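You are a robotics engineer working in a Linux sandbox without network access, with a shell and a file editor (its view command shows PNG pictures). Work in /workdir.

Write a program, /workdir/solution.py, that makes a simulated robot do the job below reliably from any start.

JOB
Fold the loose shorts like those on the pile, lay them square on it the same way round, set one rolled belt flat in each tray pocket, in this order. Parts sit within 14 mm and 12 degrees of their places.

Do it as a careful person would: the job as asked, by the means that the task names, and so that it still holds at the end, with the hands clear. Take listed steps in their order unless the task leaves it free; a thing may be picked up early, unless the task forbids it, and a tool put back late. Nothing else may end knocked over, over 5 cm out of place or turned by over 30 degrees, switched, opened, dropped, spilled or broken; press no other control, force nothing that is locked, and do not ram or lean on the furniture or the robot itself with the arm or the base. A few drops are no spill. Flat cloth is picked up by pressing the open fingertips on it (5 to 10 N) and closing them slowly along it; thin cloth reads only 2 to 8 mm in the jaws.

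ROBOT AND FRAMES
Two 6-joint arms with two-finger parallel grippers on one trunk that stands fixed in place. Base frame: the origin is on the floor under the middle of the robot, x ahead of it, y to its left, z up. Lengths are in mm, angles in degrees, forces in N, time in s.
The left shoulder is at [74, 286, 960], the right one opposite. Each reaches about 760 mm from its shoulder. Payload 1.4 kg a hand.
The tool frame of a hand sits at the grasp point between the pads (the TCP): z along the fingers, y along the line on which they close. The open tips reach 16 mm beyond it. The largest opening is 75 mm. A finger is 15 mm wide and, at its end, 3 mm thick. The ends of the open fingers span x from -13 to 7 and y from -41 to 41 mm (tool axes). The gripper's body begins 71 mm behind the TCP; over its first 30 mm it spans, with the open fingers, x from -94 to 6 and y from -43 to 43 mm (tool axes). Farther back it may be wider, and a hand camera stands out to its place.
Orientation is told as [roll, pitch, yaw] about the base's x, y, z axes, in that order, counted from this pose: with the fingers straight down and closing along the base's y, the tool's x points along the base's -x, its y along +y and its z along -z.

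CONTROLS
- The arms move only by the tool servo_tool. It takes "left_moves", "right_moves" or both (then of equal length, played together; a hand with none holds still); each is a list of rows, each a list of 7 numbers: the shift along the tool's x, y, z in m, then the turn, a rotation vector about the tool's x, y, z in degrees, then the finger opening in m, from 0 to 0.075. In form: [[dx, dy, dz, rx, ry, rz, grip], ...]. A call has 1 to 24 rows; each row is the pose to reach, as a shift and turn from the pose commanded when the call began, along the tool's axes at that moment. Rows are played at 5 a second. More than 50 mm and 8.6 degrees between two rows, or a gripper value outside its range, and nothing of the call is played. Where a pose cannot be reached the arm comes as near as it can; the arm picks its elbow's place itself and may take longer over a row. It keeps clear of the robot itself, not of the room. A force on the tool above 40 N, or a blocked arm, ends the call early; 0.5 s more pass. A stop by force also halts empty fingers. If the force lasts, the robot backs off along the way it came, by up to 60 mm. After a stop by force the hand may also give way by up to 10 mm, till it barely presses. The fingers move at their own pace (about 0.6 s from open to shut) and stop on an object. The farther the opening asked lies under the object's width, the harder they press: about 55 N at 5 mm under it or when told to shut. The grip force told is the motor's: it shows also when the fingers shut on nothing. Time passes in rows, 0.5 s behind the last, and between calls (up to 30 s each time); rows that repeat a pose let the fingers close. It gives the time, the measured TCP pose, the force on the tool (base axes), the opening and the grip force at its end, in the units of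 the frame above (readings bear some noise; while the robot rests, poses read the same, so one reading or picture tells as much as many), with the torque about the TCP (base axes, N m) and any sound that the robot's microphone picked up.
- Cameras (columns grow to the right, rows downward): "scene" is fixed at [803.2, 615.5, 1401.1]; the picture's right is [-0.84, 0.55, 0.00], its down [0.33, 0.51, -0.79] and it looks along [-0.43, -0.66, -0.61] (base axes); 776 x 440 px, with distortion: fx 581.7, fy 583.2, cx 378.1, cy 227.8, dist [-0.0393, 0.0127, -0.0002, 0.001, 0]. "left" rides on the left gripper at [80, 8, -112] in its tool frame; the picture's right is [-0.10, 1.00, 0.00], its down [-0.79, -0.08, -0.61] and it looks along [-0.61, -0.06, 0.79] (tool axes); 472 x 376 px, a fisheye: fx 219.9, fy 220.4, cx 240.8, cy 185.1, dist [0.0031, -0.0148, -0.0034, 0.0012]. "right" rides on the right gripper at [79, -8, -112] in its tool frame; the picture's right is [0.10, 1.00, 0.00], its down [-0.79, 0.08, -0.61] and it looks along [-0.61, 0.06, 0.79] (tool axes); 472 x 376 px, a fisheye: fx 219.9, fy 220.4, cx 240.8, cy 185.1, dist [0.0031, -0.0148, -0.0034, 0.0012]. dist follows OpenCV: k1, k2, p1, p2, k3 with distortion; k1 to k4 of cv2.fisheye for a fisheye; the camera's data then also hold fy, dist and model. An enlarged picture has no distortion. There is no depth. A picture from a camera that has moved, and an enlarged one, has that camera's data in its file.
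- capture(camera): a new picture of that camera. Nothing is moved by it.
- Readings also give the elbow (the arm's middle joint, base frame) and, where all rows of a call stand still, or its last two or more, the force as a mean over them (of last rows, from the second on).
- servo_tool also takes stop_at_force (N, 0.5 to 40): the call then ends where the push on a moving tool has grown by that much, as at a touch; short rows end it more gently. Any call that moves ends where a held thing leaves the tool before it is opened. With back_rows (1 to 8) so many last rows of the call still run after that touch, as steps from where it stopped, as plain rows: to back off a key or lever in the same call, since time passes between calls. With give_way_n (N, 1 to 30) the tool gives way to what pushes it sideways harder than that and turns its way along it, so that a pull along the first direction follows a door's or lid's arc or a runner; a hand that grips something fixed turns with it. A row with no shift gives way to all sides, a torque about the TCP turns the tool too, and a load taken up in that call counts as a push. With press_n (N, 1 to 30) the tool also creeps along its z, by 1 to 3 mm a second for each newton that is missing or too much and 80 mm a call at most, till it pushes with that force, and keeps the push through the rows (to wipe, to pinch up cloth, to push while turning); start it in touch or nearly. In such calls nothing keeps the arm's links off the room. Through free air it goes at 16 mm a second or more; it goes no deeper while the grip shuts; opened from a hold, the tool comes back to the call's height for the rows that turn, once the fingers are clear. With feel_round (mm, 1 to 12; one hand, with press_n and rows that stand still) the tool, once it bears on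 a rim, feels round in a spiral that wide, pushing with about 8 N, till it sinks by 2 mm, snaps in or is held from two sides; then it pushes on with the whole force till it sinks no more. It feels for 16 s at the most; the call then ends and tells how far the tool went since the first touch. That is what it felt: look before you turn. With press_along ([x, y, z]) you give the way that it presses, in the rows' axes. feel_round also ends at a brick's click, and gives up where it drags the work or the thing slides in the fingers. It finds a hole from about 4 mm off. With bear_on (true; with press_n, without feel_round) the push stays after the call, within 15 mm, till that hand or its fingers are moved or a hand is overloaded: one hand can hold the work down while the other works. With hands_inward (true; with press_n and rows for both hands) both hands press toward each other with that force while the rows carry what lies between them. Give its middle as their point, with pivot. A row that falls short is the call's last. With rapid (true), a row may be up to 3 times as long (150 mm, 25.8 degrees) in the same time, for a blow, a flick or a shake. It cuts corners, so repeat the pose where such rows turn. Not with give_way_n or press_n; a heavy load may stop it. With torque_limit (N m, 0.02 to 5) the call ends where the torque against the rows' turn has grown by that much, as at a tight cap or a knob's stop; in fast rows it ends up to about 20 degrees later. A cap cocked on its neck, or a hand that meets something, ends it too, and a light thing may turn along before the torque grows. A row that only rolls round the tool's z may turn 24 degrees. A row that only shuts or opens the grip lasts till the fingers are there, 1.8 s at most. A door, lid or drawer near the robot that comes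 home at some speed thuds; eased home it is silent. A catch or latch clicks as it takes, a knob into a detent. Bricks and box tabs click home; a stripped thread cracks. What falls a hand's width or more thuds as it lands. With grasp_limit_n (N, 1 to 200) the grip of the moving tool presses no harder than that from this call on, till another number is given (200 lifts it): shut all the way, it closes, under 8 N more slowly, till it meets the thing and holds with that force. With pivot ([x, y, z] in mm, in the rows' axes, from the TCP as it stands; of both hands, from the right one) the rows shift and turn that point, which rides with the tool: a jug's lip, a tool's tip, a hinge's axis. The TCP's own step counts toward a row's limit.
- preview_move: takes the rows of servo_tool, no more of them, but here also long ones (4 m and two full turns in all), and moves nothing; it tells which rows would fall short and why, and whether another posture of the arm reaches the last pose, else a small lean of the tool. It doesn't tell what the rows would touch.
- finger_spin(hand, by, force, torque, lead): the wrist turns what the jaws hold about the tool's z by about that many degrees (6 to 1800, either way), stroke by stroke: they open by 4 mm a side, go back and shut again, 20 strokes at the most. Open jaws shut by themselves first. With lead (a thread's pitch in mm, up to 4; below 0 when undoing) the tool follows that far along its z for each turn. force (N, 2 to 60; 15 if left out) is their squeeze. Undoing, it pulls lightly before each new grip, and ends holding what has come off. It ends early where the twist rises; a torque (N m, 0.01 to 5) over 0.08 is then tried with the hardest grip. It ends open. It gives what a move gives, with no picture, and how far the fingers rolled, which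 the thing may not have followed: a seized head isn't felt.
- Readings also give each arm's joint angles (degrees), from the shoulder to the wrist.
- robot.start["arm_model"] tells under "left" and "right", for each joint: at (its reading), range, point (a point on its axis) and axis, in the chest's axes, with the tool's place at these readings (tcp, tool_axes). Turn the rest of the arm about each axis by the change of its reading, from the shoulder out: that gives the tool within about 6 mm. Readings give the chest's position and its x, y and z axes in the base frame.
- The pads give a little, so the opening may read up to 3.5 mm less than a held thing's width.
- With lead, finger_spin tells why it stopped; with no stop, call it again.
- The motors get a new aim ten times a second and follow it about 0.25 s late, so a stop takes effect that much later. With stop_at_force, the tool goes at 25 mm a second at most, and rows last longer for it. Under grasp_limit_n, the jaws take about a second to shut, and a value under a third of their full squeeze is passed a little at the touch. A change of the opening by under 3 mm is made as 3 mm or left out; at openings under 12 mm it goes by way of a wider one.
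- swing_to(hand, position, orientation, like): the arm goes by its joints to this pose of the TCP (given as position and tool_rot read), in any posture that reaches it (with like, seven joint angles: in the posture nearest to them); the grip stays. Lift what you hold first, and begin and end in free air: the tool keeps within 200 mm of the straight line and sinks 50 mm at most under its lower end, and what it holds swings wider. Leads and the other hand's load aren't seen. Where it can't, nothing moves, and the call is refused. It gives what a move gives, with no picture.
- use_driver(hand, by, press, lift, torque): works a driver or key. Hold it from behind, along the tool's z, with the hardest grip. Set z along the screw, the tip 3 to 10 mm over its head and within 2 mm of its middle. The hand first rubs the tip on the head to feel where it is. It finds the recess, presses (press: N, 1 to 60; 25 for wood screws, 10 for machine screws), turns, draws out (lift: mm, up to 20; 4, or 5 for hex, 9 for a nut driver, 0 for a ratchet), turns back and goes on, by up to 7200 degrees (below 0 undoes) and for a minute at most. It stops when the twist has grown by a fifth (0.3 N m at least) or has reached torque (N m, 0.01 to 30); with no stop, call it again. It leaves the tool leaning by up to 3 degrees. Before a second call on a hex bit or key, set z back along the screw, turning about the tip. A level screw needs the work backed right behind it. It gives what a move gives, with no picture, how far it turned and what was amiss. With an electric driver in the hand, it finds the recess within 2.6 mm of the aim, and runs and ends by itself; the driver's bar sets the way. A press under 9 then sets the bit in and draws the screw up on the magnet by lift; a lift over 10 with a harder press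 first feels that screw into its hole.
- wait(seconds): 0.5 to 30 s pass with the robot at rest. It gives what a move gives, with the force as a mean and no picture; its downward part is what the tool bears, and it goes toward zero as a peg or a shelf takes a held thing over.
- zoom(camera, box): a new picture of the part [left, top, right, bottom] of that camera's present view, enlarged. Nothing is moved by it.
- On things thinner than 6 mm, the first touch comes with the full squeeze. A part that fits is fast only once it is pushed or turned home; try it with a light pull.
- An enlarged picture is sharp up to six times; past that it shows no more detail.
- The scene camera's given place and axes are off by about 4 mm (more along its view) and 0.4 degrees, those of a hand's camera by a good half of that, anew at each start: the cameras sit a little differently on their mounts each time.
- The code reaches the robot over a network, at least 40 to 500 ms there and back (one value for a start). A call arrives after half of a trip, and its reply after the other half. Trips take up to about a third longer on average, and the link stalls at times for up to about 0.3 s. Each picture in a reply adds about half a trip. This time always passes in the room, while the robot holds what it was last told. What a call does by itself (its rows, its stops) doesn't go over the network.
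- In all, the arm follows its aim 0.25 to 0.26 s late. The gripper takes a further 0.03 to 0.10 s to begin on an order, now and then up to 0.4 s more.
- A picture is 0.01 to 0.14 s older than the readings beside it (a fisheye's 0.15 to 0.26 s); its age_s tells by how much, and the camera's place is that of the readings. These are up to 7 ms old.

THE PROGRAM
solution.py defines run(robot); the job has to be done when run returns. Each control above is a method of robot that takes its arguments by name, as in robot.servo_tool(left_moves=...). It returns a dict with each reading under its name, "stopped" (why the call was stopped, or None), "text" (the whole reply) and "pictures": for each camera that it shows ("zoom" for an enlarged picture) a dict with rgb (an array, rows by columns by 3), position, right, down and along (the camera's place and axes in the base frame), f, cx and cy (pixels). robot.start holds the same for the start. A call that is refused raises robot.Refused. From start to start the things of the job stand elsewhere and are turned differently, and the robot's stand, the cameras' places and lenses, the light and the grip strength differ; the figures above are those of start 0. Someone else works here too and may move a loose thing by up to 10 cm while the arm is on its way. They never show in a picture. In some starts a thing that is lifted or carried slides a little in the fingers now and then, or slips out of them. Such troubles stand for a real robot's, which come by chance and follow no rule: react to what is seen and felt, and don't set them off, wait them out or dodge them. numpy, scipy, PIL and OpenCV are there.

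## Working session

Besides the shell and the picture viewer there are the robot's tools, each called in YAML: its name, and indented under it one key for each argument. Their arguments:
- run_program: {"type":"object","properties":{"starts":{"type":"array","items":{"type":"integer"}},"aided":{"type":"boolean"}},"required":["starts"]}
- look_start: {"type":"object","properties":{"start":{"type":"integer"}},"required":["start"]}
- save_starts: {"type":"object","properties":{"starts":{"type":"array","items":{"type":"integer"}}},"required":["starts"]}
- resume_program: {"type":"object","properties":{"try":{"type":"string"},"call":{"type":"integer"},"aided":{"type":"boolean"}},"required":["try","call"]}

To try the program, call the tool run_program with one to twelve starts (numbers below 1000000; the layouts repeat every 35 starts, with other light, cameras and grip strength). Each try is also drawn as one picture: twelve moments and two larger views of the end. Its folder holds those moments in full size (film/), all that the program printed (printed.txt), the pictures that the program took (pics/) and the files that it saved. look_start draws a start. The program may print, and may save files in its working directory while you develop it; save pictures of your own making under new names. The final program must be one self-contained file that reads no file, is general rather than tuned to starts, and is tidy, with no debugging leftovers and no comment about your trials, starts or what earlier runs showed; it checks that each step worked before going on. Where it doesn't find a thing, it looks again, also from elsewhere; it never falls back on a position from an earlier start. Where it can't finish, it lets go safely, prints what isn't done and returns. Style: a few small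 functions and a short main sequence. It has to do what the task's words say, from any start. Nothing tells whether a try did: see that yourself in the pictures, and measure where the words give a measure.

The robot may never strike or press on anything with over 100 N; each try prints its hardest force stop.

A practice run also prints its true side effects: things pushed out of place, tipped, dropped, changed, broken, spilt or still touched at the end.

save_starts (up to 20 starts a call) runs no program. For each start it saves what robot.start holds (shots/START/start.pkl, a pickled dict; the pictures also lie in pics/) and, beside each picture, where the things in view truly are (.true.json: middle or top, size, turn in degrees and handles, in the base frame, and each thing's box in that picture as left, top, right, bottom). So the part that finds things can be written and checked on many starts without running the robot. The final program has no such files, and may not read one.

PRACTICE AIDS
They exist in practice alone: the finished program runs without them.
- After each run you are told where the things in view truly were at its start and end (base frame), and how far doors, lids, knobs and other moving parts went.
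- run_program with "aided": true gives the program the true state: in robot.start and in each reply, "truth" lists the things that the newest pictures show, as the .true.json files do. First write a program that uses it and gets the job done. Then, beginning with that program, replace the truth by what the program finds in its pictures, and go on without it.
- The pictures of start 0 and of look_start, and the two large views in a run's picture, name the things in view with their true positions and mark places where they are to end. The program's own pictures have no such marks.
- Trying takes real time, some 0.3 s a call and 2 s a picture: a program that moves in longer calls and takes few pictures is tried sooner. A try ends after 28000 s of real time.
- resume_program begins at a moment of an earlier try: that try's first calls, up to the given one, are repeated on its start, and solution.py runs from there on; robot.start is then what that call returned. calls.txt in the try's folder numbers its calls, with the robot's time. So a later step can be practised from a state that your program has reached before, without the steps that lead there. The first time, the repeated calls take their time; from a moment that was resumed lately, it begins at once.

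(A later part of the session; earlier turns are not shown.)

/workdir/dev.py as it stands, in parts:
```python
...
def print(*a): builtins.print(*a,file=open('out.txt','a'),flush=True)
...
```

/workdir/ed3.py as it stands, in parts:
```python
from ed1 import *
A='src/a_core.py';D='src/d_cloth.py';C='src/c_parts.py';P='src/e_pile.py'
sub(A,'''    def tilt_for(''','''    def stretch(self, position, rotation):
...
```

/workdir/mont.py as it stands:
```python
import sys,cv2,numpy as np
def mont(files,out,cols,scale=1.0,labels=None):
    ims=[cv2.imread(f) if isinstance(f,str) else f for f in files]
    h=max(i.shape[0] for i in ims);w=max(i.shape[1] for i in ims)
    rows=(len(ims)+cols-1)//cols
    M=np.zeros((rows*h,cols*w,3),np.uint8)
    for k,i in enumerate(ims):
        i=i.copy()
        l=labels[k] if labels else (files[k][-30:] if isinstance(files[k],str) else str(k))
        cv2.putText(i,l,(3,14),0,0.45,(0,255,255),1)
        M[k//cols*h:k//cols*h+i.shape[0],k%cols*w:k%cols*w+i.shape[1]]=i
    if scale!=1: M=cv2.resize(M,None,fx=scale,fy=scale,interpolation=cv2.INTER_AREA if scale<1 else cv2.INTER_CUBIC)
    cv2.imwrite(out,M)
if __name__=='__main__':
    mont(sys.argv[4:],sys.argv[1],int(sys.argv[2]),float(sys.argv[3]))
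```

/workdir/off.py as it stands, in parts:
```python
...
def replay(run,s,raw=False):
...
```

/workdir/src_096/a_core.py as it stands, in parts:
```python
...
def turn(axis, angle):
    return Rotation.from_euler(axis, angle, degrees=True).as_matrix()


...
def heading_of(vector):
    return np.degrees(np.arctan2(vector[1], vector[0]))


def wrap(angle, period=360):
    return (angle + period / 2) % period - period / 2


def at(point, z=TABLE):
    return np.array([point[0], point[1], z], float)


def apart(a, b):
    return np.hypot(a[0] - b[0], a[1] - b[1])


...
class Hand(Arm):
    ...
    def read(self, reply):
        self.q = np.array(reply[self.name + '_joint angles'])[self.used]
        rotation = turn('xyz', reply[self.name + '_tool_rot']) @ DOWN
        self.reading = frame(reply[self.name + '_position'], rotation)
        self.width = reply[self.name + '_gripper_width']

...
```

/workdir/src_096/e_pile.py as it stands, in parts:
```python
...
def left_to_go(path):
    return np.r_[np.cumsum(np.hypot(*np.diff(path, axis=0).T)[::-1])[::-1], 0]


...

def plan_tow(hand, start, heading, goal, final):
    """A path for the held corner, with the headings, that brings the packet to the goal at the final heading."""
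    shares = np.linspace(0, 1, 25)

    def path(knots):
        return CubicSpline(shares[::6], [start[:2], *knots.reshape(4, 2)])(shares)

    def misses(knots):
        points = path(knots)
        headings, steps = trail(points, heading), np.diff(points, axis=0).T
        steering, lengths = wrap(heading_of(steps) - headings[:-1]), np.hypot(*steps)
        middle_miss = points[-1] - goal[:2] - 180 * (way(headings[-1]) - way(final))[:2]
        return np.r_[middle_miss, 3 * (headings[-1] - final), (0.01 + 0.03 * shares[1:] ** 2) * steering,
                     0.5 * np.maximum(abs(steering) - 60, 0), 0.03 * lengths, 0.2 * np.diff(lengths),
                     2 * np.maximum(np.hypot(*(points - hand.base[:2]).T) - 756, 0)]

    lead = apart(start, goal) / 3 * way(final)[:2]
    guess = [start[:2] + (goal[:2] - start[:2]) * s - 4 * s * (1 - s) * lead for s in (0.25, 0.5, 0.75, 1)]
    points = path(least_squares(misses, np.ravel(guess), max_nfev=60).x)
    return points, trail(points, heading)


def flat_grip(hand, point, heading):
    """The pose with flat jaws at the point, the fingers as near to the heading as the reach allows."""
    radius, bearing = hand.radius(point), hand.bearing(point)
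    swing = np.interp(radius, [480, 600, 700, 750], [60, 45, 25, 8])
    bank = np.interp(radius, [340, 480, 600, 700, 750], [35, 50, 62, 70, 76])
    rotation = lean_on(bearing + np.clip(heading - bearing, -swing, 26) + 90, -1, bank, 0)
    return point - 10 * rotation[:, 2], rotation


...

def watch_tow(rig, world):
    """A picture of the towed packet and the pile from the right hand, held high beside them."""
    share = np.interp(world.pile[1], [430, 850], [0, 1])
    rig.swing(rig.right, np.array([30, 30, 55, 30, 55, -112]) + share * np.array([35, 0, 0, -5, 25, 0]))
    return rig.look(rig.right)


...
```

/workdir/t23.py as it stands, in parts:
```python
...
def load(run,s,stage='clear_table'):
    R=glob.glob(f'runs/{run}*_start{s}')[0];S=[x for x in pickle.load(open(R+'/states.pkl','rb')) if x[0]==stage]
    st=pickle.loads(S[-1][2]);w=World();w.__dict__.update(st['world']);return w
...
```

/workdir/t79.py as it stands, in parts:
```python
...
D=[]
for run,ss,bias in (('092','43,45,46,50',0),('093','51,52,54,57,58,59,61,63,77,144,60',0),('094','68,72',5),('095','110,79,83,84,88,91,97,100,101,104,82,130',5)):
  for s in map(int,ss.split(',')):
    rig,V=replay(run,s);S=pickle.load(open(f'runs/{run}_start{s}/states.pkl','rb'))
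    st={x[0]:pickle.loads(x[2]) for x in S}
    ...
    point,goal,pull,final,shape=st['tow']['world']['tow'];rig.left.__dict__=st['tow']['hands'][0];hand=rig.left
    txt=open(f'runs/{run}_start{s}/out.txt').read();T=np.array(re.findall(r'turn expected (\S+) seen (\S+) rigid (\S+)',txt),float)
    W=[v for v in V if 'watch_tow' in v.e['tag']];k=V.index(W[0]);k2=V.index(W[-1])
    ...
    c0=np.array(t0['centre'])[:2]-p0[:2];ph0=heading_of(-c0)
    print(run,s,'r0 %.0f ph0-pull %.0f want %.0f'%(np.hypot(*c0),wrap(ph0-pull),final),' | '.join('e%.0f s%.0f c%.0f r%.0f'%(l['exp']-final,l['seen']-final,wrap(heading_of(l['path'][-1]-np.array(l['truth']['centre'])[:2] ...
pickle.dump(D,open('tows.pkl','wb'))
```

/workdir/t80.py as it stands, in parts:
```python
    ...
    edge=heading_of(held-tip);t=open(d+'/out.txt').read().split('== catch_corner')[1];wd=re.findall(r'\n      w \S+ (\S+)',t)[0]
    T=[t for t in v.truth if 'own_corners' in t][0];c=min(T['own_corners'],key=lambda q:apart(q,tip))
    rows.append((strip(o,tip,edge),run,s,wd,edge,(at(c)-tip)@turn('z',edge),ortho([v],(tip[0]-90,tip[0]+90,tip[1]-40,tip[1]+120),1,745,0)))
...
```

View /workdir/v/a.png

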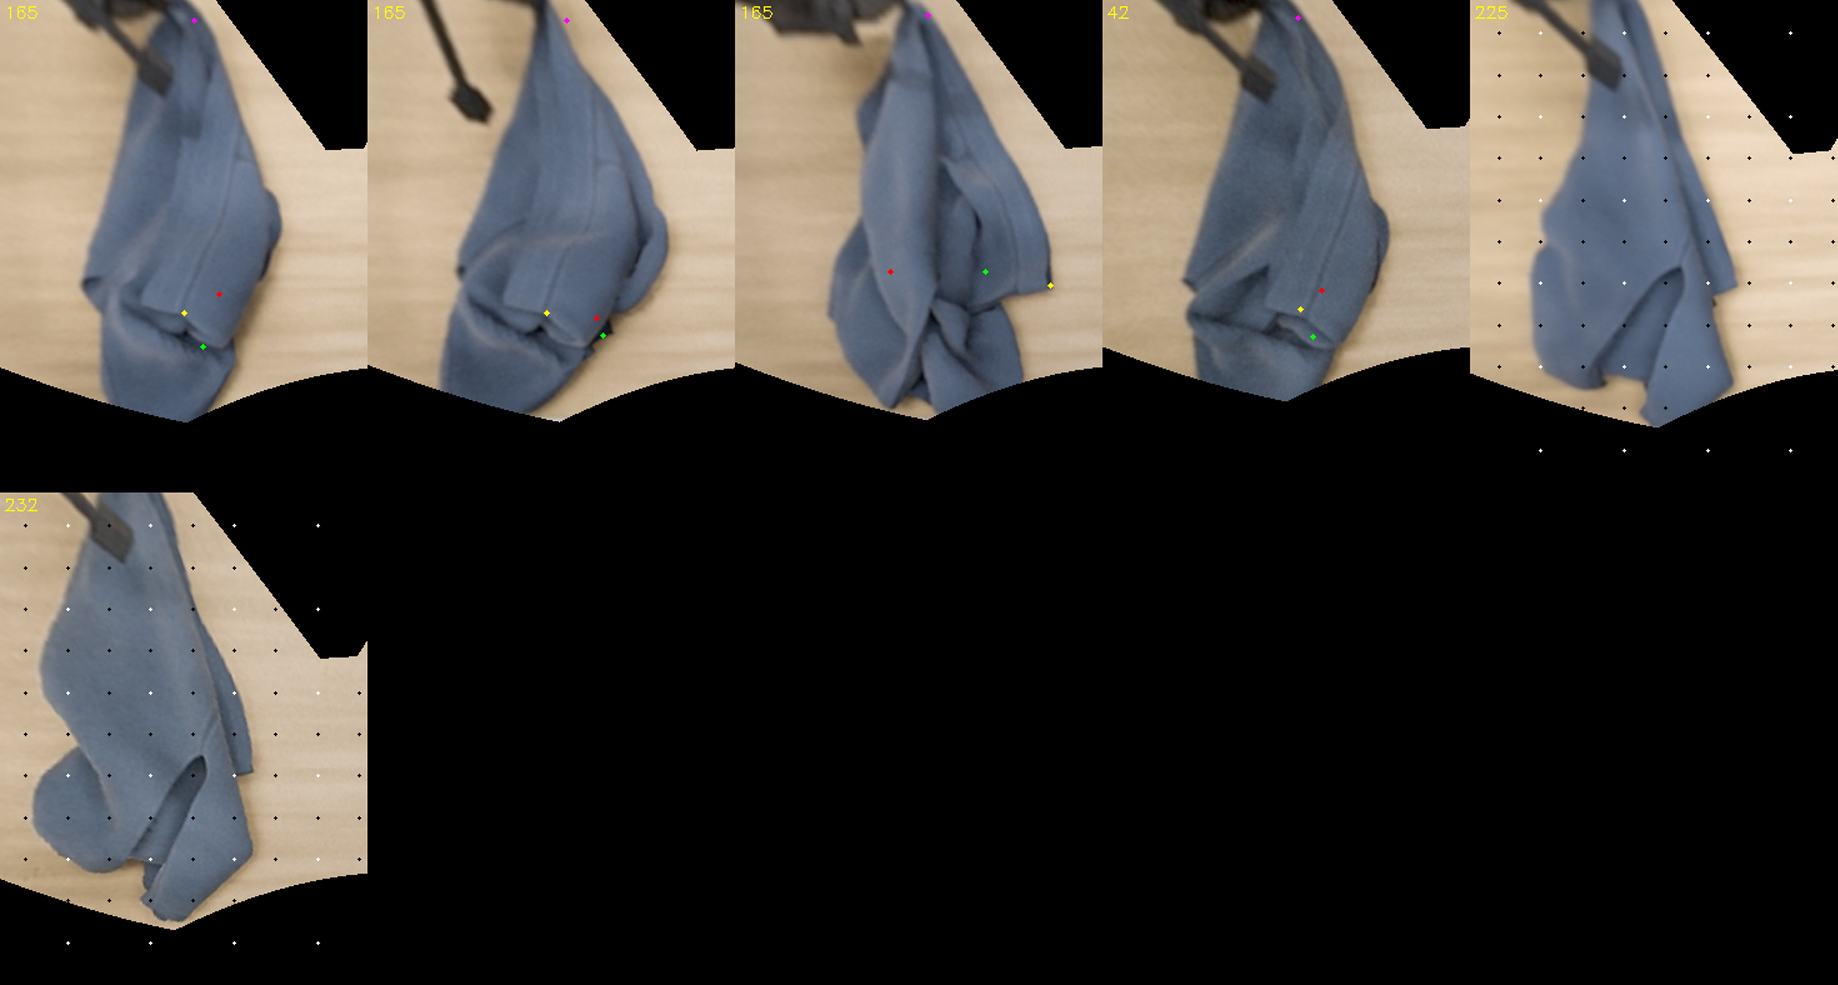

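```bash
cd /workdir; cat > t82.py <<'EOF'
from off import *
import re
D=[]
def old_plan(lim):
    import inspect
    src=open('src/e_pile.py').read();i=src.index('def plan_tow');j=src.index('def flat_grip')
    g=dict(globals());exec(src[i:j].replace('756',str(lim)),g);return g['plan_tow']
for run,ss,bias in (('092','43,45,46,50',0),('093','51,52,54,57,58,59,61,63,77,144,60',0),('094','68,72',5),('095','110,79,83,84,88,91,97,100,101,104,82,130',5),('096','119,111,145,165,179,135,126,105,106,108,154,146',None)):
  plan=old_plan(756 if bias is None else 748)
  for s in map(int,ss.split(',')):
    rig,V=replay(run,s);S=pickle.load(open(f'runs/{run}_start{s}/states.pkl','rb'))
    st={x[0]:pickle.loads(x[2]) for x in S}
    point,goal,pull,final,shape=st['tow']['world']['tow'];rig.left.__dict__=st['tow']['hands'][0];hand=rig.left
    if bias is not None: hand.errors=hand.errors*0
    txt=open(f'runs/{run}_start{s}/out.txt').read();T=np.array(re.findall(r'turn expected (\S+) seen (\S+) rigid (\S+)',txt),float)
    O=[v for v in V if 'outline_below<take_packet' in v.e['tag'] or 'folded_outline<take_packet' in v.e['tag'] or '<outline_below' in v.e['tag']]
    lies=re.findall(r'lie_of .*\] (\S+) \[',txt.split('== take_packet')[1].split('== tow')[0]);facing,heading=float(lies[0]),float(lies[-1]);want=facing-heading
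    inset=150-88*np.tan(np.radians(180-wrap(pull-heading)))
    W=[v for v in V if 'watch_tow' in v.e['tag']];k=V.index(W[0]);k2=V.index(W[-1])
    sh=lambda vs:[t for v in vs for t in v.truth or [] if 'own_corners' in t][0]
    t0=sh(V[k-2:k]);tr=[sh([v]) for v in W]+[sh(V[k2+1:k2+4])]
    legs=[];turned=0;j=0;p0=point.copy()
    for rest in (430,280,170,85,0):
        pts,hs=plan(hand,point,pull+turned,goal,pull+final);tg=left_to_go(pts)
        leg=[i for i in range(1,len(pts)) if tg[i]>=rest][::-int(np.ceil(24/tg[-2]))][::-1]
        if not leg: continue
        legs.append(dict(path=np.array([point[:2]]+[pts[i] for i in leg]),rest=rest,start=turned,exp=hs[leg[-1]]-pull,seen=T[j,1] if rest else np.nan,truth=tr[j]))
        if rest: point=at(pts[leg[-1]]);turned=T[j,1]+bias if bias is not None else T[j,0]+np.interp(rest,[85,280],[.5,1])*(T[j,1]-T[j,0])
        j+=1
    pile=[t for v in V for t in v.truth or [] if t['name'].startswith('folded') and t['centre'][2]>758][0]
    C=(np.array(tr[-1]['corners'])-pile['centre'])@turn('z',pile['yaw']+90)
    nl,nr,fl=[C[(C[:,:2]@d).argmax()] for d in ((-1,1),(-1,-1),(1,1))]
    an,al=heading_of(nl-nr)-90,heading_of(fl-nl)
    m=(np.array(tr[-1]['centre'])-pile['centre'])@turn('z',pile['yaw']+90)
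    ph0=heading_of(p0-np.array(t0['centre']))
    for l in legs: l['c']=wrap(heading_of(l['path'][-1]-np.array(l['truth']['centre'])[:2])-ph0)
    D.append(dict(run=run,s=s,p0=p0,goal=goal,pull=pull,want=want,final=final,inset=inset,legs=legs,an=an,al=al,m=m,nl=nl,nr=nr,fl=fl,facing=facing,pile=pile))
    l=legs[-1];course=wrap(heading_of(l['path'][-1]-l['path'][0])-pull-want)
    print(run,s,'in %.0f want %.0f'%(inset,want),' | '.join('e%.0f s%.0f c%.0f'%(l['exp']-want,l['seen']-want,l['c']-want) for l in legs[-3:]),'crs %.0f len %.0f'%(course,apart(l['path'][0],l['path'][-1])),'=> near %.0f left %.0f'%(an,al),m[:2].round(),nl[:2].round(),(l['path'][-1]-goal[:2]).round())
pickle.dump(D,open('tows.pkl','wb'))
EOF
python3 t82.py
```

```text
092 43 in 45 want 11 e-17 s-16 c-16 | e-3 s-8 c-2 | e-2 snan c0 crs 8 len 95 => near 1 left 4 [-9. 23.] [-126.  145.] [-1.  1.]
092 45 in 45 want -7 e-16 s-8 c-14 | e11 s-4 c5 | e-5 snan c-1 crs -16 len 85 => near 1 left 1 [-4. 25.] [-125.  142.] [-3.  2.]
092 46 in 45 want 8 e-19 s-20 c-21 | e-10 s-14 c-12 | e-2 snan c1 crs 27 len 96 => near 3 left 2 [-8. 33.] [-130.  162.] [-1.  1.]
092 50 in 45 want -7 e-19 s-13 c-16 | e6 s-1 c5 | e-2 snan c2 crs -9 len 89 => near 4 left 3 [-5. 23.] [-136.  134.] [-1.  0.]
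093 51 in 45 want -26 e-19 s-14 c-18 | e5 s3 c5 | e0 snan c-1 crs -7 len 83 => near 1 left 1 [-9. 17.] [-135.  123.] [-0. -0.]
093 52 in 45 want -14 e-17 s-11 c-14 | e8 s4 c4 | e-0 snan c-4 crs -14 len 87 => near 1 left -1 [-18.  17.] [-138.  150.] [-0.  0.]
093 54 in 45 want 11 e-18 s-27 c-24 | e-18 s-12 c-13 | e3 snan c4 crs 51 len 93 => near 12 left 7 [ 0. 36.] [-138.  149.] [2. 3.]
093 57 in 45 want 9 e-21 s-19 c-24 | e-2 s-7 c-4 | e-2 snan c0 crs 8 len 91 => near 1 left 2 [-0. 27.] [-113.  153.] [-1.  1.]
093 58 in 45 want -1 e-18 s-18 c-18 | e-6 s-7 c-3 | e-0 snan c1 crs 18 len 89 => near 5 left 3 [ 4. 19.] [-122.  143.] [0. 0.]
093 59 in 45 want 12 e-13 s-17 c-17 | e-12 s-18 c-16 | e-4 snan c-3 crs 34 len 97 => near 4 left -1 [-19.  26.] [-137.  158.] [-3.  3.]
093 61 in 45 want -15 e-18 s-12 c-14 | e7 s3 c3 | e-0 snan c-4 crs -12 len 86 => near -3 left -6 [-23.  12.] [-133.  153.] [-0. -0.]
093 63 in 45 want -6 e-24 s-16 c-23 | e5 s5 c3 | e2 snan c-7 crs -2 len 89 => near -4 left -5 [-19.   9.] [-125.  144.] [-0.  1.]
093 77 in 45 want 6 e-16 s-16 c-18 | e-6 s-9 c-7 | e-1 snan c0 crs 15 len 93 => near 4 left 5 [-15.  27.] [-142.  149.] [-1.  1.]
093 144 in 45 want 2 e-6 s1 c-5 | e14 s7 c6 | e-2 snan c-6 crs -34 len 86 => near -4 left -4 [-23.  12.] [-130.  148.] [-1. -1.]
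093 60 in 45 want -11 e-19 s-18 c-18 | e-4 s-5 c-2 | e-0 snan c2 crs 10 len 90 => near 6 left 9 [-12.  22.] [-146.  133.] [0. 0.]
094 68 in 45 want -3 e-18 s-20 c-22 | e3 s-2 c-1 | e0 snan c-8 crs -5 len 91 => near -10 left -7 [-21.   2.] [-118.  140.] [-0. -0.]
094 72 in 45 want 4 e-21 s-23 c-26 | e2 s-2 c-2 | e1 snan c-8 crs -2 len 91 => near -8 left -5 [-11.  -4.] [-110.  142.] [-0.  0.]
095 110 in 45 want -8 e7 s1 c2 | e13 s-0 c4 | e-4 snan c-11 crs -34 len 90 => near -8 left -7 [-43.  24.] [-133.  151.] [-3. -0.]
095 79 in 45 want -24 e-6 s-3 c-5 | e15 s11 c9 | e3 snan c-7 crs -34 len 91 => near 3 left 1 [-29.  37.] [-145.  165.] [-1.  2.]
095 83 in 45 want -2 e-9 s-11 c-12 | e6 s-1 c-3 | e-0 snan c-10 crs -14 len 88 => near -6 left -11 [-22.   4.] [-121.  155.] [-0. -0.]
095 84 in 85 want 4 e3 s-1 c-1 | e4 s-8 c2 | e-4 snan c7 crs -9 len 93 => near 15 left 19 [-5. 54.] [-125.  136.] [-2. -2.]
095 88 in 45 want 20 e-14 s-15 c-16 | e7 s1 c1 | e0 snan c-9 crs -16 len 89 => near -5 left -3 [-22.  14.] [-128.  143.] [-0. -0.]
095 91 in 45 want 9 e-13 s-21 c-19 | e-10 s-17 c-13 | e-1 snan c-1 crs 28 len 89 => near 3 left 7 [-10.  36.] [-128.  157.] [-0.  0.]
095 97 in 50 want -4 e-13 s-6 c-7 | e16 s9 c8 | e2 snan c-9 crs -30 len 86 => near 0 left -3 [-22.  20.] [-131.  157.] [-1.  2.]
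095 100 in 60 want -1 e1 s-2 c-2 | e6 s1 c2 | e0 snan c-1 crs -16 len 91 => near 7 left 0 [-17.  29.] [-138.  152.] [-0. -0.]
095 101 in 45 want -13 e-11 s-4 c-6 | e16 s12 c10 | e5 snan c-5 crs -30 len 87 => near -3 left 4 [-25.  30.] [-130.  153.] [-2.  4.]
095 104 in 60 want -4 e-5 s-1 c-3 | e16 s2 c6 | e-3 snan c-6 crs -35 len 94 => near -4 left 1 [-24.  25.] [-129.  142.] [-2. -1.]
095 82 in 45 want -2 e-9 s-11 c-13 | e6 s-4 c-2 | e-2 snan c-6 crs -16 len 85 => near -2 left -1 [-19.  24.] [-126.  146.] [-1.  0.]
095 130 in 45 want -10 e-10 s-7 c-10 | e14 s6 c8 | e1 snan c-9 crs -28 len 89 => near -7 left -3 [-22.  17.] [-119.  145.] [-0.  1.]
096 119 in 80 want 7 e2 s-1 c-6 | e-7 s-10 c-10 | e-10 snan c-5 crs -18 len 92 => near 4 left 4 [-11.  35.] [-133.  154.] [-0.  0.]
096 111 in 65 want -2 e-10 s-3 c-7 | e5 s-3 c-2 | e-9 snan c-12 crs -42 len 87 => near -9 left -7 [-21.  16.] [-117.  159.] [-1. -0.]
096 145 in 45 want -4 e-13 s-13 c-13 | e-5 s-7 c-6 | e-5 snan c-7 crs -3 len 91 => near -7 left -5 [-19.  26.] [-116.  158.] [0. 0.]
096 165 in 45 want -9 e-24 s-18 c-22 | e0 s0 c-2 | e-4 snan c-12 crs -12 len 89 => near -7 left -8 [-19.  10.] [-113.  157.] [-0.  0.]
096 179 in 45 want -0 e-18 s-9 c-12 | e6 s3 c4 | e-4 snan c-10 crs -26 len 86 => near -5 left -4 [-27.  17.] [-133.  152.] [-0.  0.]
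096 135 in 65 want -10 e-3 s-2 c-1 | e-3 s-8 c-3 | e-8 snan c1 crs -21 len 86 => near 4 left 7 [-16.  36.] [-141.  142.] [-0.  0.]
096 126 in 45 want 5 e-20 s-25 c-22 | e-17 s-24 c-19 | e-7 snan c-5 crs 31 len 95 => near -2 left 2 [-11.  26.] [-120.  152.] [-1.  1.]
096 105 in 45 want -9 e-22 s-19 c-21 | e-3 s-5 c-4 | e-5 snan c-9 crs -7 len 91 => near -3 left 0 [-15.  21.] [-128.  140.] [0. 0.]
096 106 in 45 want -7 e-20 s-16 c-19 | e-0 s-2 c-2 | e-4 snan c-9 crs -13 len 91 => near -5 left -6 [-17.  18.] [-120.  151.] [-0. -0.]
096 108 in 45 want 11 e-26 s-25 c-28 | e-9 s-16 c-11 | e-6 snan c-6 crs 10 len 87 => near -2 left -7 [-13.  23.] [-121.  165.] [-1.  1.]
096 154 in 75 want 6 e-15 s-9 c-11 | e1 s-6 c-4 | e-10 snan c-15 crs -34 len 88 => near -15 left -14 [-8.  5.] [-89. 149.] [-0. -0.]
096 146 in 60 want -2 e-14 s-6 c-8 | e5 s2 c1 | e-6 snan c-11 crs -39 len 86 => near -8 left -6 [-17.  17.] [-121.  151.] [-0.  0.]
```

```bash
cd /workdir; cat > t83.py <<'EOF'
from off import *
from itertools import combinations
D=pickle.load(open('tows.pkl','rb'))
F=[];Y=[]
for d in D:
    a,b,l=d['legs'][-3:];w=d['want'];crs=lambda l:wrap(heading_of(l['path'][-1]-l['path'][0])-d['pull']-w)
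    F.append(dict(e3=a['exp']-w,s3=a['seen']-w,e4=b['exp']-w,s4=b['seen']-w,c4=b['c']-w,crs=np.degrees(np.sin(np.radians(crs(l)))),crs4=np.degrees(np.sin(np.radians(crs(b)))),want=w,inset=d['inset']-45,facing=d['facing'],head=d['facing']-w,px=(d['goal'][0]-370)/10,py=(d['goal'][1]-800)/10,e5=l['exp']-w,wide=np.ptp(d['legs'][0]['path'][:,0])/10))
    Y.append(((d['an']+d['al'])/2,l['c']-w,d['m'][0],d['m'][1]))
Y=np.array(Y);names=list(F[0]);X=np.array([[f[n] for n in names] for f in F])
print('mean',Y.mean(0),Y.std(0))
def fit(cols,y):
    A=np.c_[X[:,[names.index(c) for c in cols]],np.ones(len(X))];b=np.linalg.lstsq(A,y,rcond=None)[0];H=A@np.linalg.pinv(A);r=(y-A@b)/(1-np.diag(H));return r.std(),b
for k in (1,2,3,4,5):
    R=sorted([(fit(c,Y[:,0])[0],c) for c in combinations([n for n in names if n!='c4'],k)])[:4]
    for sd,c in R: print(round(sd,2),c,fit(c,Y[:,0])[1])
print('e5',fit(['e5'],Y[:,0]),fit(['c4','crs','inset'],Y[:,0]),fit(['c4','crs','inset','head'],Y[:,0]),fit(['s4','e4','crs','inset'],Y[:,0]),fit(['s4','s3','crs4','crs','inset','head'],Y[:,0]))
EOF
python3 t83.py
```

```text
mean [ -0.99  -4.81 -15.77  21.74] [ 5.82  4.97  8.78 10.85]
5.38 ('crs',) [0.13 0.05]
5.54 ('crs4',) [-0.15  2.91]
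5.79 ('s4',) [-0.22 -1.7 ]
5.8 ('e4',) [-0.19 -0.61]
4.24 ('s3', 'crs') [ 0.78  0.37 11.39]
4.88 ('e3', 'crs') [0.4  0.2  6.11]
4.97 ('crs4', 'e5') [-0.24  0.84  7.04]
5.02 ('crs', 'py') [0.21 0.25 0.32]
3.97 ('s3', 'crs', 'py') [ 0.69  0.4   0.17 10.24]
4.17 ('s3', 'crs', 'e5') [ 0.8   0.37  0.3  12.27]
4.2 ('s3', 's4', 'crs') [ 0.82  0.19  0.44 12.95]
4.21 ('s3', 'crs', 'want') [ 0.79  0.4  -0.12 11.55]
3.69 ('e3', 'crs', 'want', 'py') [ 0.43  0.36 -0.26  0.29  6.81]
3.7 ('s3', 'crs', 'want', 'py') [ 0.68  0.46 -0.19  0.22 10.17]
3.81 ('s3', 'crs', 'facing', 'py') [ 0.68  0.44 -0.15  0.2  10.43]
3.84 ('s3', 'crs', 'py', 'e5') [ 0.7   0.4   0.18  0.33 11.17]
3.6 ('s3', 'crs', 'want', 'facing', 'py') [ 0.69  0.48 -0.7   0.52  0.24  9.31]
3.6 ('s3', 'crs', 'facing', 'head', 'py') [ 0.69  0.48 -0.18  0.7   0.24  9.31]
3.6 ('s3', 'crs', 'want', 'head', 'py') [ 0.69  0.48 -0.18  0.52  0.24  9.31]
3.6 ('e3', 'crs', 'crs4', 'want', 'py') [ 0.58  0.42  0.1  -0.23  0.32  6.7 ]
e5 (np.float64(6.063859819952032), array([ 0.33, -0.23])) (np.float64(4.08391067017789), array([0.82, 0.41, 0.39, 1.51])) (np.float64(4.118780716260615), array([0.82, 0.43, 0.41, 0.45, 0.52])) (np.float64(4.622021908666338), array([0.15, 0.55, 0.45, 0.41, 0.01])) (np.float64(3.9314394045985077), array([0.49, 0.67, 0.03, 0.57, 0.3 , 0.84, 9.  ]))
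```

```bash
cd /workdir; cat > t84.py <<'EOF'
from off import *
D=pickle.load(open('tows.pkl','rb'))
def predict(d,p,full=False):
    Lt,Lp,a,b,ot,op,t3,t4,l0,li,b4,lpy=p
    P=[l['path'] for l in d['legs']];tot=sum(left_to_go(q)[0] for q in P);h=d['pull'];out=[]
    for l in d['legs']:
        for step in np.diff(l['path'],axis=0):
            on=np.interp(tot,[a,b],[0,1]);n=np.hypot(*step);tot-=n
            share=np.degrees(n/(Lp+(Lt-Lp)*on));course=heading_of(step)+op+(ot-op)*on
            mid=h+share/2*np.sin(np.radians(course-h));h+=share*np.sin(np.radians(course-mid))
        if l['rest']:
            t={85:t4,170:t3}.get(l['rest'],1);out.append(h-d['pull']-l['c']);h+=t*(d['pull']+l['seen']+(b4 if l['rest']==85 else 0)-h)
    A=h-d['pull']-d['want']+l0+li*(d['inset']-45)+lpy*(d['goal'][1]-800)/10
    return out if full else A
Y=np.array([(d['an']+d['al'])/2 for d in D]);p0=np.array([100,290,100,400,13,0,.7,.5,4.5,.15,0,0])
res=lambda p,I=range(len(D)):np.array([predict(D[i],p)-Y[i] for i in I])
print('now',res(p0).mean(),res(p0).std())
sc=np.array([30,60,50,80,6,6,.3,.3,10,.3,3,.3])
for free in ([8,9],[1,8,9],[1,7,8,9],[1,6,7,8,9],[1,5,6,7,8,9],[1,6,7,8,9,11],[1,2,6,7,8,9],[0,1,2,3,4,5,6,7,8,9],list(range(12))):
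    def put(x): p=p0.copy();p[free]+=x*sc[free];return p
    f=lambda I:put(least_squares(lambda x:np.r_[res(put(x),I)/3.5,x],np.zeros(len(free))).x)
    p=f(range(len(D)));cv=np.concatenate([res(f([i for i in range(len(D)) if i%5!=k]),range(k,len(D),5)) for k in range(5)])
    print(free,p,'sd %.2f cv %.2f'%(res(p).std(),cv.std()))
    if free==[1,6,7,8,9]: print(' '.join('%d:%.0f'%(d['s'],-r) for d,r in zip(D,res(p))))
EOF
time python3 t84.py
```

```text
now 4.182227266707241 5.024127944040584
[8, 9] [100.   290.   100.   400.    13.     0.     0.7    0.5   -0.45   0.31   0.     0.  ] sd 4.72 cv 4.85
[1, 8, 9] [100.   204.47 100.   400.    13.     0.     0.7    0.5   -1.82   0.4    0.     0.  ] sd 3.83 cv 4.19
[1, 7, 8, 9] [100.   200.46 100.   400.    13.     0.     0.7    0.79   0.05   0.39   0.     0.  ] sd 3.69 cv 4.14
[1, 6, 7, 8, 9] [100.   201.06 100.   400.    13.     0.     0.64   0.78  -0.02   0.39   0.     0.  ] sd 3.69 cv 4.14
43:-1 45:3 46:-2 50:3 51:0 52:1 54:1 57:-2 58:0 59:-2 61:-4 63:-6 77:0 144:-0 60:5 68:-5 72:-4 110:-0 79:7 83:-5 84:6 88:-0 91:4 97:1 100:2 101:3 104:-1 82:2 130:1 119:2 111:-2 145:-2 165:-3 179:2 135:7 126:2 105:3 106:-1 108:-2 154:-12 146:-3
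[1, 5, 6, 7, 8, 9] [100.   201.06 100.   400.    13.    -1.12   0.64   0.78   0.4    0.39   0.     0.  ] sd 3.68 cv 4.14
[1, 6, 7, 8, 9, 11] [100.   192.71 100.   400.    13.     0.     0.62   0.8    0.18   0.34   0.     0.08] sd 3.62 cv 4.15
[1, 2, 6, 7, 8, 9] [100.   201.99 118.55 400.    13.     0.     0.63   0.78   0.04   0.39   0.     0.  ] sd 3.67 cv 4.12
[0, 1, 2, 3, 4, 5, 6, 7, 8, 9] [103.76 202.2  118.37 408.82  13.03  -1.1    0.63   0.77   0.47   0.39   0.     0.  ] sd 3.67 cv 4.12
[0, 1, 2, 3, 4, 5, 6, 7, 8, 9, 10, 11] [103.47 193.91 117.22 408.4   12.91  -0.77   0.62   0.79   0.56   0.34  -0.08   0.07] sd 3.61 cv 4.13
real	0m55.957s
user	0m56.031s
sys	0m0.066s
```

```bash
cd /workdir; cat > t85.py <<'EOF'
from off import *
import re
D=pickle.load(open('tows.pkl','rb'));R=[]
for d in D:
    run,s=d['run'],d['s'];rig,V=replay(run,s);S=pickle.load(open(f'runs/{run}_start{s}/states.pkl','rb'));st={x[0]:pickle.loads(x[2]) for x in S}
    txt=open(f'runs/{run}_start{s}/out.txt').read()
    L=re.findall(r'lie_of .*\(\[ *(\S+) +(\S+) .*?\] (\S+) \[ *(\S+) +(\S+) *\]',txt.split('== take_packet')[1].split('== tow')[0]);L=np.array(L,float);pl,pk=L[0],L[-1]
    W=[v for v in V if 'watch_tow' in v.e['tag']];k=V.index(W[0]);t0=[t for v in V[k-2:k] for t in v.truth or [] if 'own_corners' in t][0]
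    Rp=turn('z',d['pile']['yaw']+90);e_pile=(at(pl)-at(d['pile']['centre']))@Rp
    Rk=turn('z',pk[2]);C=(np.array(t0['corners'])-at(pk))@Rk;nl0=C[(C[:,:2]@(-1,1)).argmax()];m0=(at(t0['centre'])-at(pk))@Rk
    off={'092':(0,0),'093':(0,0),'094':(0,0),'095':(0,11),'096':(8,11)}[run];A=(d['an']+d['al'])/2
    hand=np.r_[(d['legs'][-1]['path'][-1]-d['goal'][:2]),0]@Rp
    r=dict(e_pile=e_pile[:2],psize=pl[3:],ksize=pk[3:],m0=m0[:2],nl0=nl0[:2],nl=d['nl'][:2]-off,drag=d['nl'][:2]-off-nl0[:2]-e_pile[:2]-hand[:2],mdrag=d['m'][:2]-off-m0[:2]-e_pile[:2]-hand[:2]-np.radians(A)*np.array([100,100]),A=np.array([A,st['tow']['hands'][0]['width']]),pos=np.array(d['pile']['centre'][:2]))
    R.append(r);print(run,s,*[f'{k} {v.round()}' for k,v in r.items()])
for k in R[0]: X=np.array([r[k] for r in R]);print(k,X.mean(0),X.std(0))
pickle.dump(R,open('tows2.pkl','wb'))
EOF
python3 t85.py | tr -d '.[]' | sed 's/  */ /g'
```

```text
092 43 e_pile -4 7 psize 269 298 ksize 269 287 m0 -7 12 nl0 -114 137 nl -126 145 drag -7 -0 mdrag -1 -1 A 2 8 pos 540 700
092 45 e_pile 1 8 psize 274 303 ksize 257 278 m0 -2 14 nl0 -118 133 nl -125 142 drag -6 -1 mdrag -3 -1 A 1 7 pos 518 679
092 46 e_pile -1 3 psize 272 298 ksize 258 299 m0 -5 19 nl0 -119 144 nl -130 162 drag -9 13 mdrag -6 4 A 3 7 pos 478 658
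092 50 e_pile -2 6 psize 270 301 ksize 292 302 m0 -10 12 nl0 -129 124 nl -136 134 drag -5 4 mdrag 2 -2 A 4 8 pos 472 776
093 51 e_pile -2 2 psize 269 301 ksize 274 287 m0 -9 15 nl0 -128 119 nl -135 123 drag -4 2 mdrag 1 -1 A 1 5 pos 494 675
093 52 e_pile -1 5 psize 270 301 ksize 271 297 m0 -11 14 nl0 -126 139 nl -138 150 drag -11 6 mdrag -6 -2 A 0 7 pos 533 688
093 54 e_pile -3 7 psize 272 299 ksize 259 292 m0 -4 13 nl0 -116 139 nl -138 149 drag -22 -0 mdrag -12 -3 A 9 8 pos 510 621
093 57 e_pile 3 5 psize 273 301 ksize 257 290 m0 -6 17 nl0 -114 146 nl -113 153 drag -1 1 mdrag 1 2 A 1 7 pos 405 736
093 58 e_pile -2 4 psize 270 298 ksize 251 290 m0 -1 11 nl0 -110 137 nl -122 143 drag -10 1 mdrag -0 -3 A 4 7 pos 549 561
093 59 e_pile -1 5 psize 271 298 ksize 275 300 m0 -12 18 nl0 -123 145 nl -137 158 drag -10 5 mdrag -6 -4 A 2 10 pos 544 621
093 61 e_pile -2 5 psize 269 299 ksize 277 274 m0 -14 8 nl0 -139 131 nl -133 153 drag 8 17 mdrag -0 7 A -4 8 pos 499 618
093 63 e_pile 1 5 psize 272 302 ksize 274 290 m0 -12 15 nl0 -120 139 nl -125 144 drag -6 -1 mdrag 1 -3 A -5 8 pos 476 664
093 77 e_pile -2 5 psize 271 299 ksize 270 286 m0 -10 13 nl0 -120 140 nl -142 149 drag -19 3 mdrag -11 0 A 4 6 pos 486 583
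093 144 e_pile -2 5 psize 271 304 ksize 281 288 m0 -12 14 nl0 -128 142 nl -130 148 drag 2 2 mdrag -0 0 A -4 8 pos 494 837
093 60 e_pile 1 5 psize 274 303 ksize 304 309 m0 -21 11 nl0 -140 133 nl -146 133 drag -6 -5 mdrag -5 -8 A 7 6 pos 522 664
094 68 e_pile -2 4 psize 273 303 ksize 282 295 m0 -8 15 nl0 -122 133 nl -118 140 drag 7 2 mdrag 3 -3 A -8 8 pos 432 689
094 72 e_pile 1 6 psize 276 302 ksize 268 305 m0 -6 14 nl0 -111 144 nl -110 142 drag 0 -8 mdrag 6 -13 A -6 7 pos 391 665
095 110 e_pile -3 6 psize 269 299 ksize 273 279 m0 -12 16 nl0 -121 127 nl -133 140 drag -6 7 mdrag -12 5 A -8 9 pos 532 429
095 79 e_pile 5 11 psize 275 308 ksize 267 309 m0 -13 15 nl0 -123 143 nl -145 154 drag -25 -3 mdrag -23 -5 A 2 8 pos 446 727
095 83 e_pile -3 6 psize 269 300 ksize 254 286 m0 -7 9 nl0 -119 138 nl -121 144 drag 1 -1 mdrag 3 -8 A -9 9 pos 626 642
095 84 e_pile 1 9 psize 277 314 ksize 256 302 m0 -2 19 nl0 -113 146 nl -125 125 drag -11 -30 mdrag -31 -13 A 17 7 pos 414 927
095 88 e_pile 1 5 psize 273 301 ksize 269 281 m0 -9 14 nl0 -121 137 nl -128 132 drag -8 -9 mdrag -8 -9 A -4 9 pos 412 791
095 91 e_pile -2 7 psize 275 301 ksize 253 312 m0 -1 15 nl0 -117 133 nl -128 146 drag -9 5 mdrag -16 -7 A 5 7 pos 511 585
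095 97 e_pile 2 4 psize 269 303 ksize 260 305 m0 -6 15 nl0 -125 138 nl -131 146 drag -7 2 mdrag -15 -8 A -1 7 pos 488 839
095 100 e_pile -5 4 psize 268 302 ksize 264 290 m0 -6 14 nl0 -127 137 nl -138 141 drag -7 0 mdrag -12 -6 A 4 7 pos 507 856
095 101 e_pile -2 2 psize 268 301 ksize 270 312 m0 -7 16 nl0 -114 141 nl -130 142 drag -12 -6 mdrag -13 -4 A 0 8 pos 490 774
095 104 e_pile -1 5 psize 267 302 ksize 266 301 m0 -7 18 nl0 -110 138 nl -129 131 drag -15 -11 mdrag -11 -4 A -2 12 pos 449 880
095 82 e_pile -5 6 psize 270 299 ksize 260 283 m0 -2 16 nl0 -119 121 nl -126 135 drag -1 7 mdrag -9 -7 A -1 7 pos 556 660
095 130 e_pile -1 7 psize 272 302 ksize 256 291 m0 -5 12 nl0 -111 133 nl -119 134 drag -7 -6 mdrag -8 -5 A -5 8 pos 522 664
096 119 e_pile 1 10 psize 280 316 ksize 266 296 m0 -5 18 nl0 -113 148 nl -141 143 drag -29 -15 mdrag -23 -12 A 4 8 pos 414 927
096 111 e_pile 1 4 psize 266 302 ksize 260 291 m0 -4 14 nl0 -115 143 nl -125 148 drag -10 1 mdrag -10 2 A -8 8 pos 487 877
096 145 e_pile -3 4 psize 269 299 ksize 259 290 m0 -8 16 nl0 -118 136 nl -124 147 drag -4 7 mdrag -7 5 A -6 8 pos 532 429
096 165 e_pile -0 5 psize 272 302 ksize 258 300 m0 -5 14 nl0 -114 138 nl -121 146 drag -7 3 mdrag -9 -7 A -7 7 pos 522 664
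096 179 e_pile -3 5 psize 268 303 ksize 273 293 m0 -7 9 nl0 -120 134 nl -141 141 drag -17 1 mdrag -17 -0 A -5 8 pos 494 837
096 135 e_pile -3 1 psize 267 300 ksize 265 283 m0 -6 13 nl0 -114 139 nl -149 131 drag -31 -9 mdrag -24 2 A 5 8 pos 507 856
096 126 e_pile -1 6 psize 275 300 ksize 258 299 m0 -3 11 nl0 -113 135 nl -128 141 drag -14 -1 mdrag -13 -3 A -0 8 pos 511 585
096 105 e_pile -1 6 psize 272 299 ksize 261 298 m0 -4 16 nl0 -115 128 nl -136 129 drag -20 -5 mdrag -15 -10 A -2 9 pos 502 572
096 106 e_pile -1 7 psize 272 299 ksize 278 282 m0 -8 14 nl0 -128 132 nl -128 140 drag 1 0 mdrag -6 -5 A -5 9 pos 473 581
096 108 e_pile -1 6 psize 269 296 ksize 266 308 m0 -9 17 nl0 -122 152 nl -129 154 drag -5 -4 mdrag -2 -3 A -5 7 pos 517 650
096 154 e_pile -0 10 psize 278 314 ksize 256 288 m0 -2 14 nl0 -120 136 nl -97 138 drag 24 -8 mdrag 11 -4 A -15 7 pos 414 927
096 146 e_pile 3 3 psize 266 299 ksize 263 290 m0 -4 14 nl0 -121 137 nl -129 140 drag -11 -0 mdrag -11 2 A -7 6 pos 487 877
e_pile -096 555 209 202
psize 27126 30178 328 427
ksize 26662 29366 107 948
m0 -706 1427 409 254
nl0 -11981 13704 693 68 
nl -12934 14236 99 843
drag -793 -075 977 762
mdrag -772 -33 855 473
A -099 77 582 111
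pos 49161 7071 4741 12569
```

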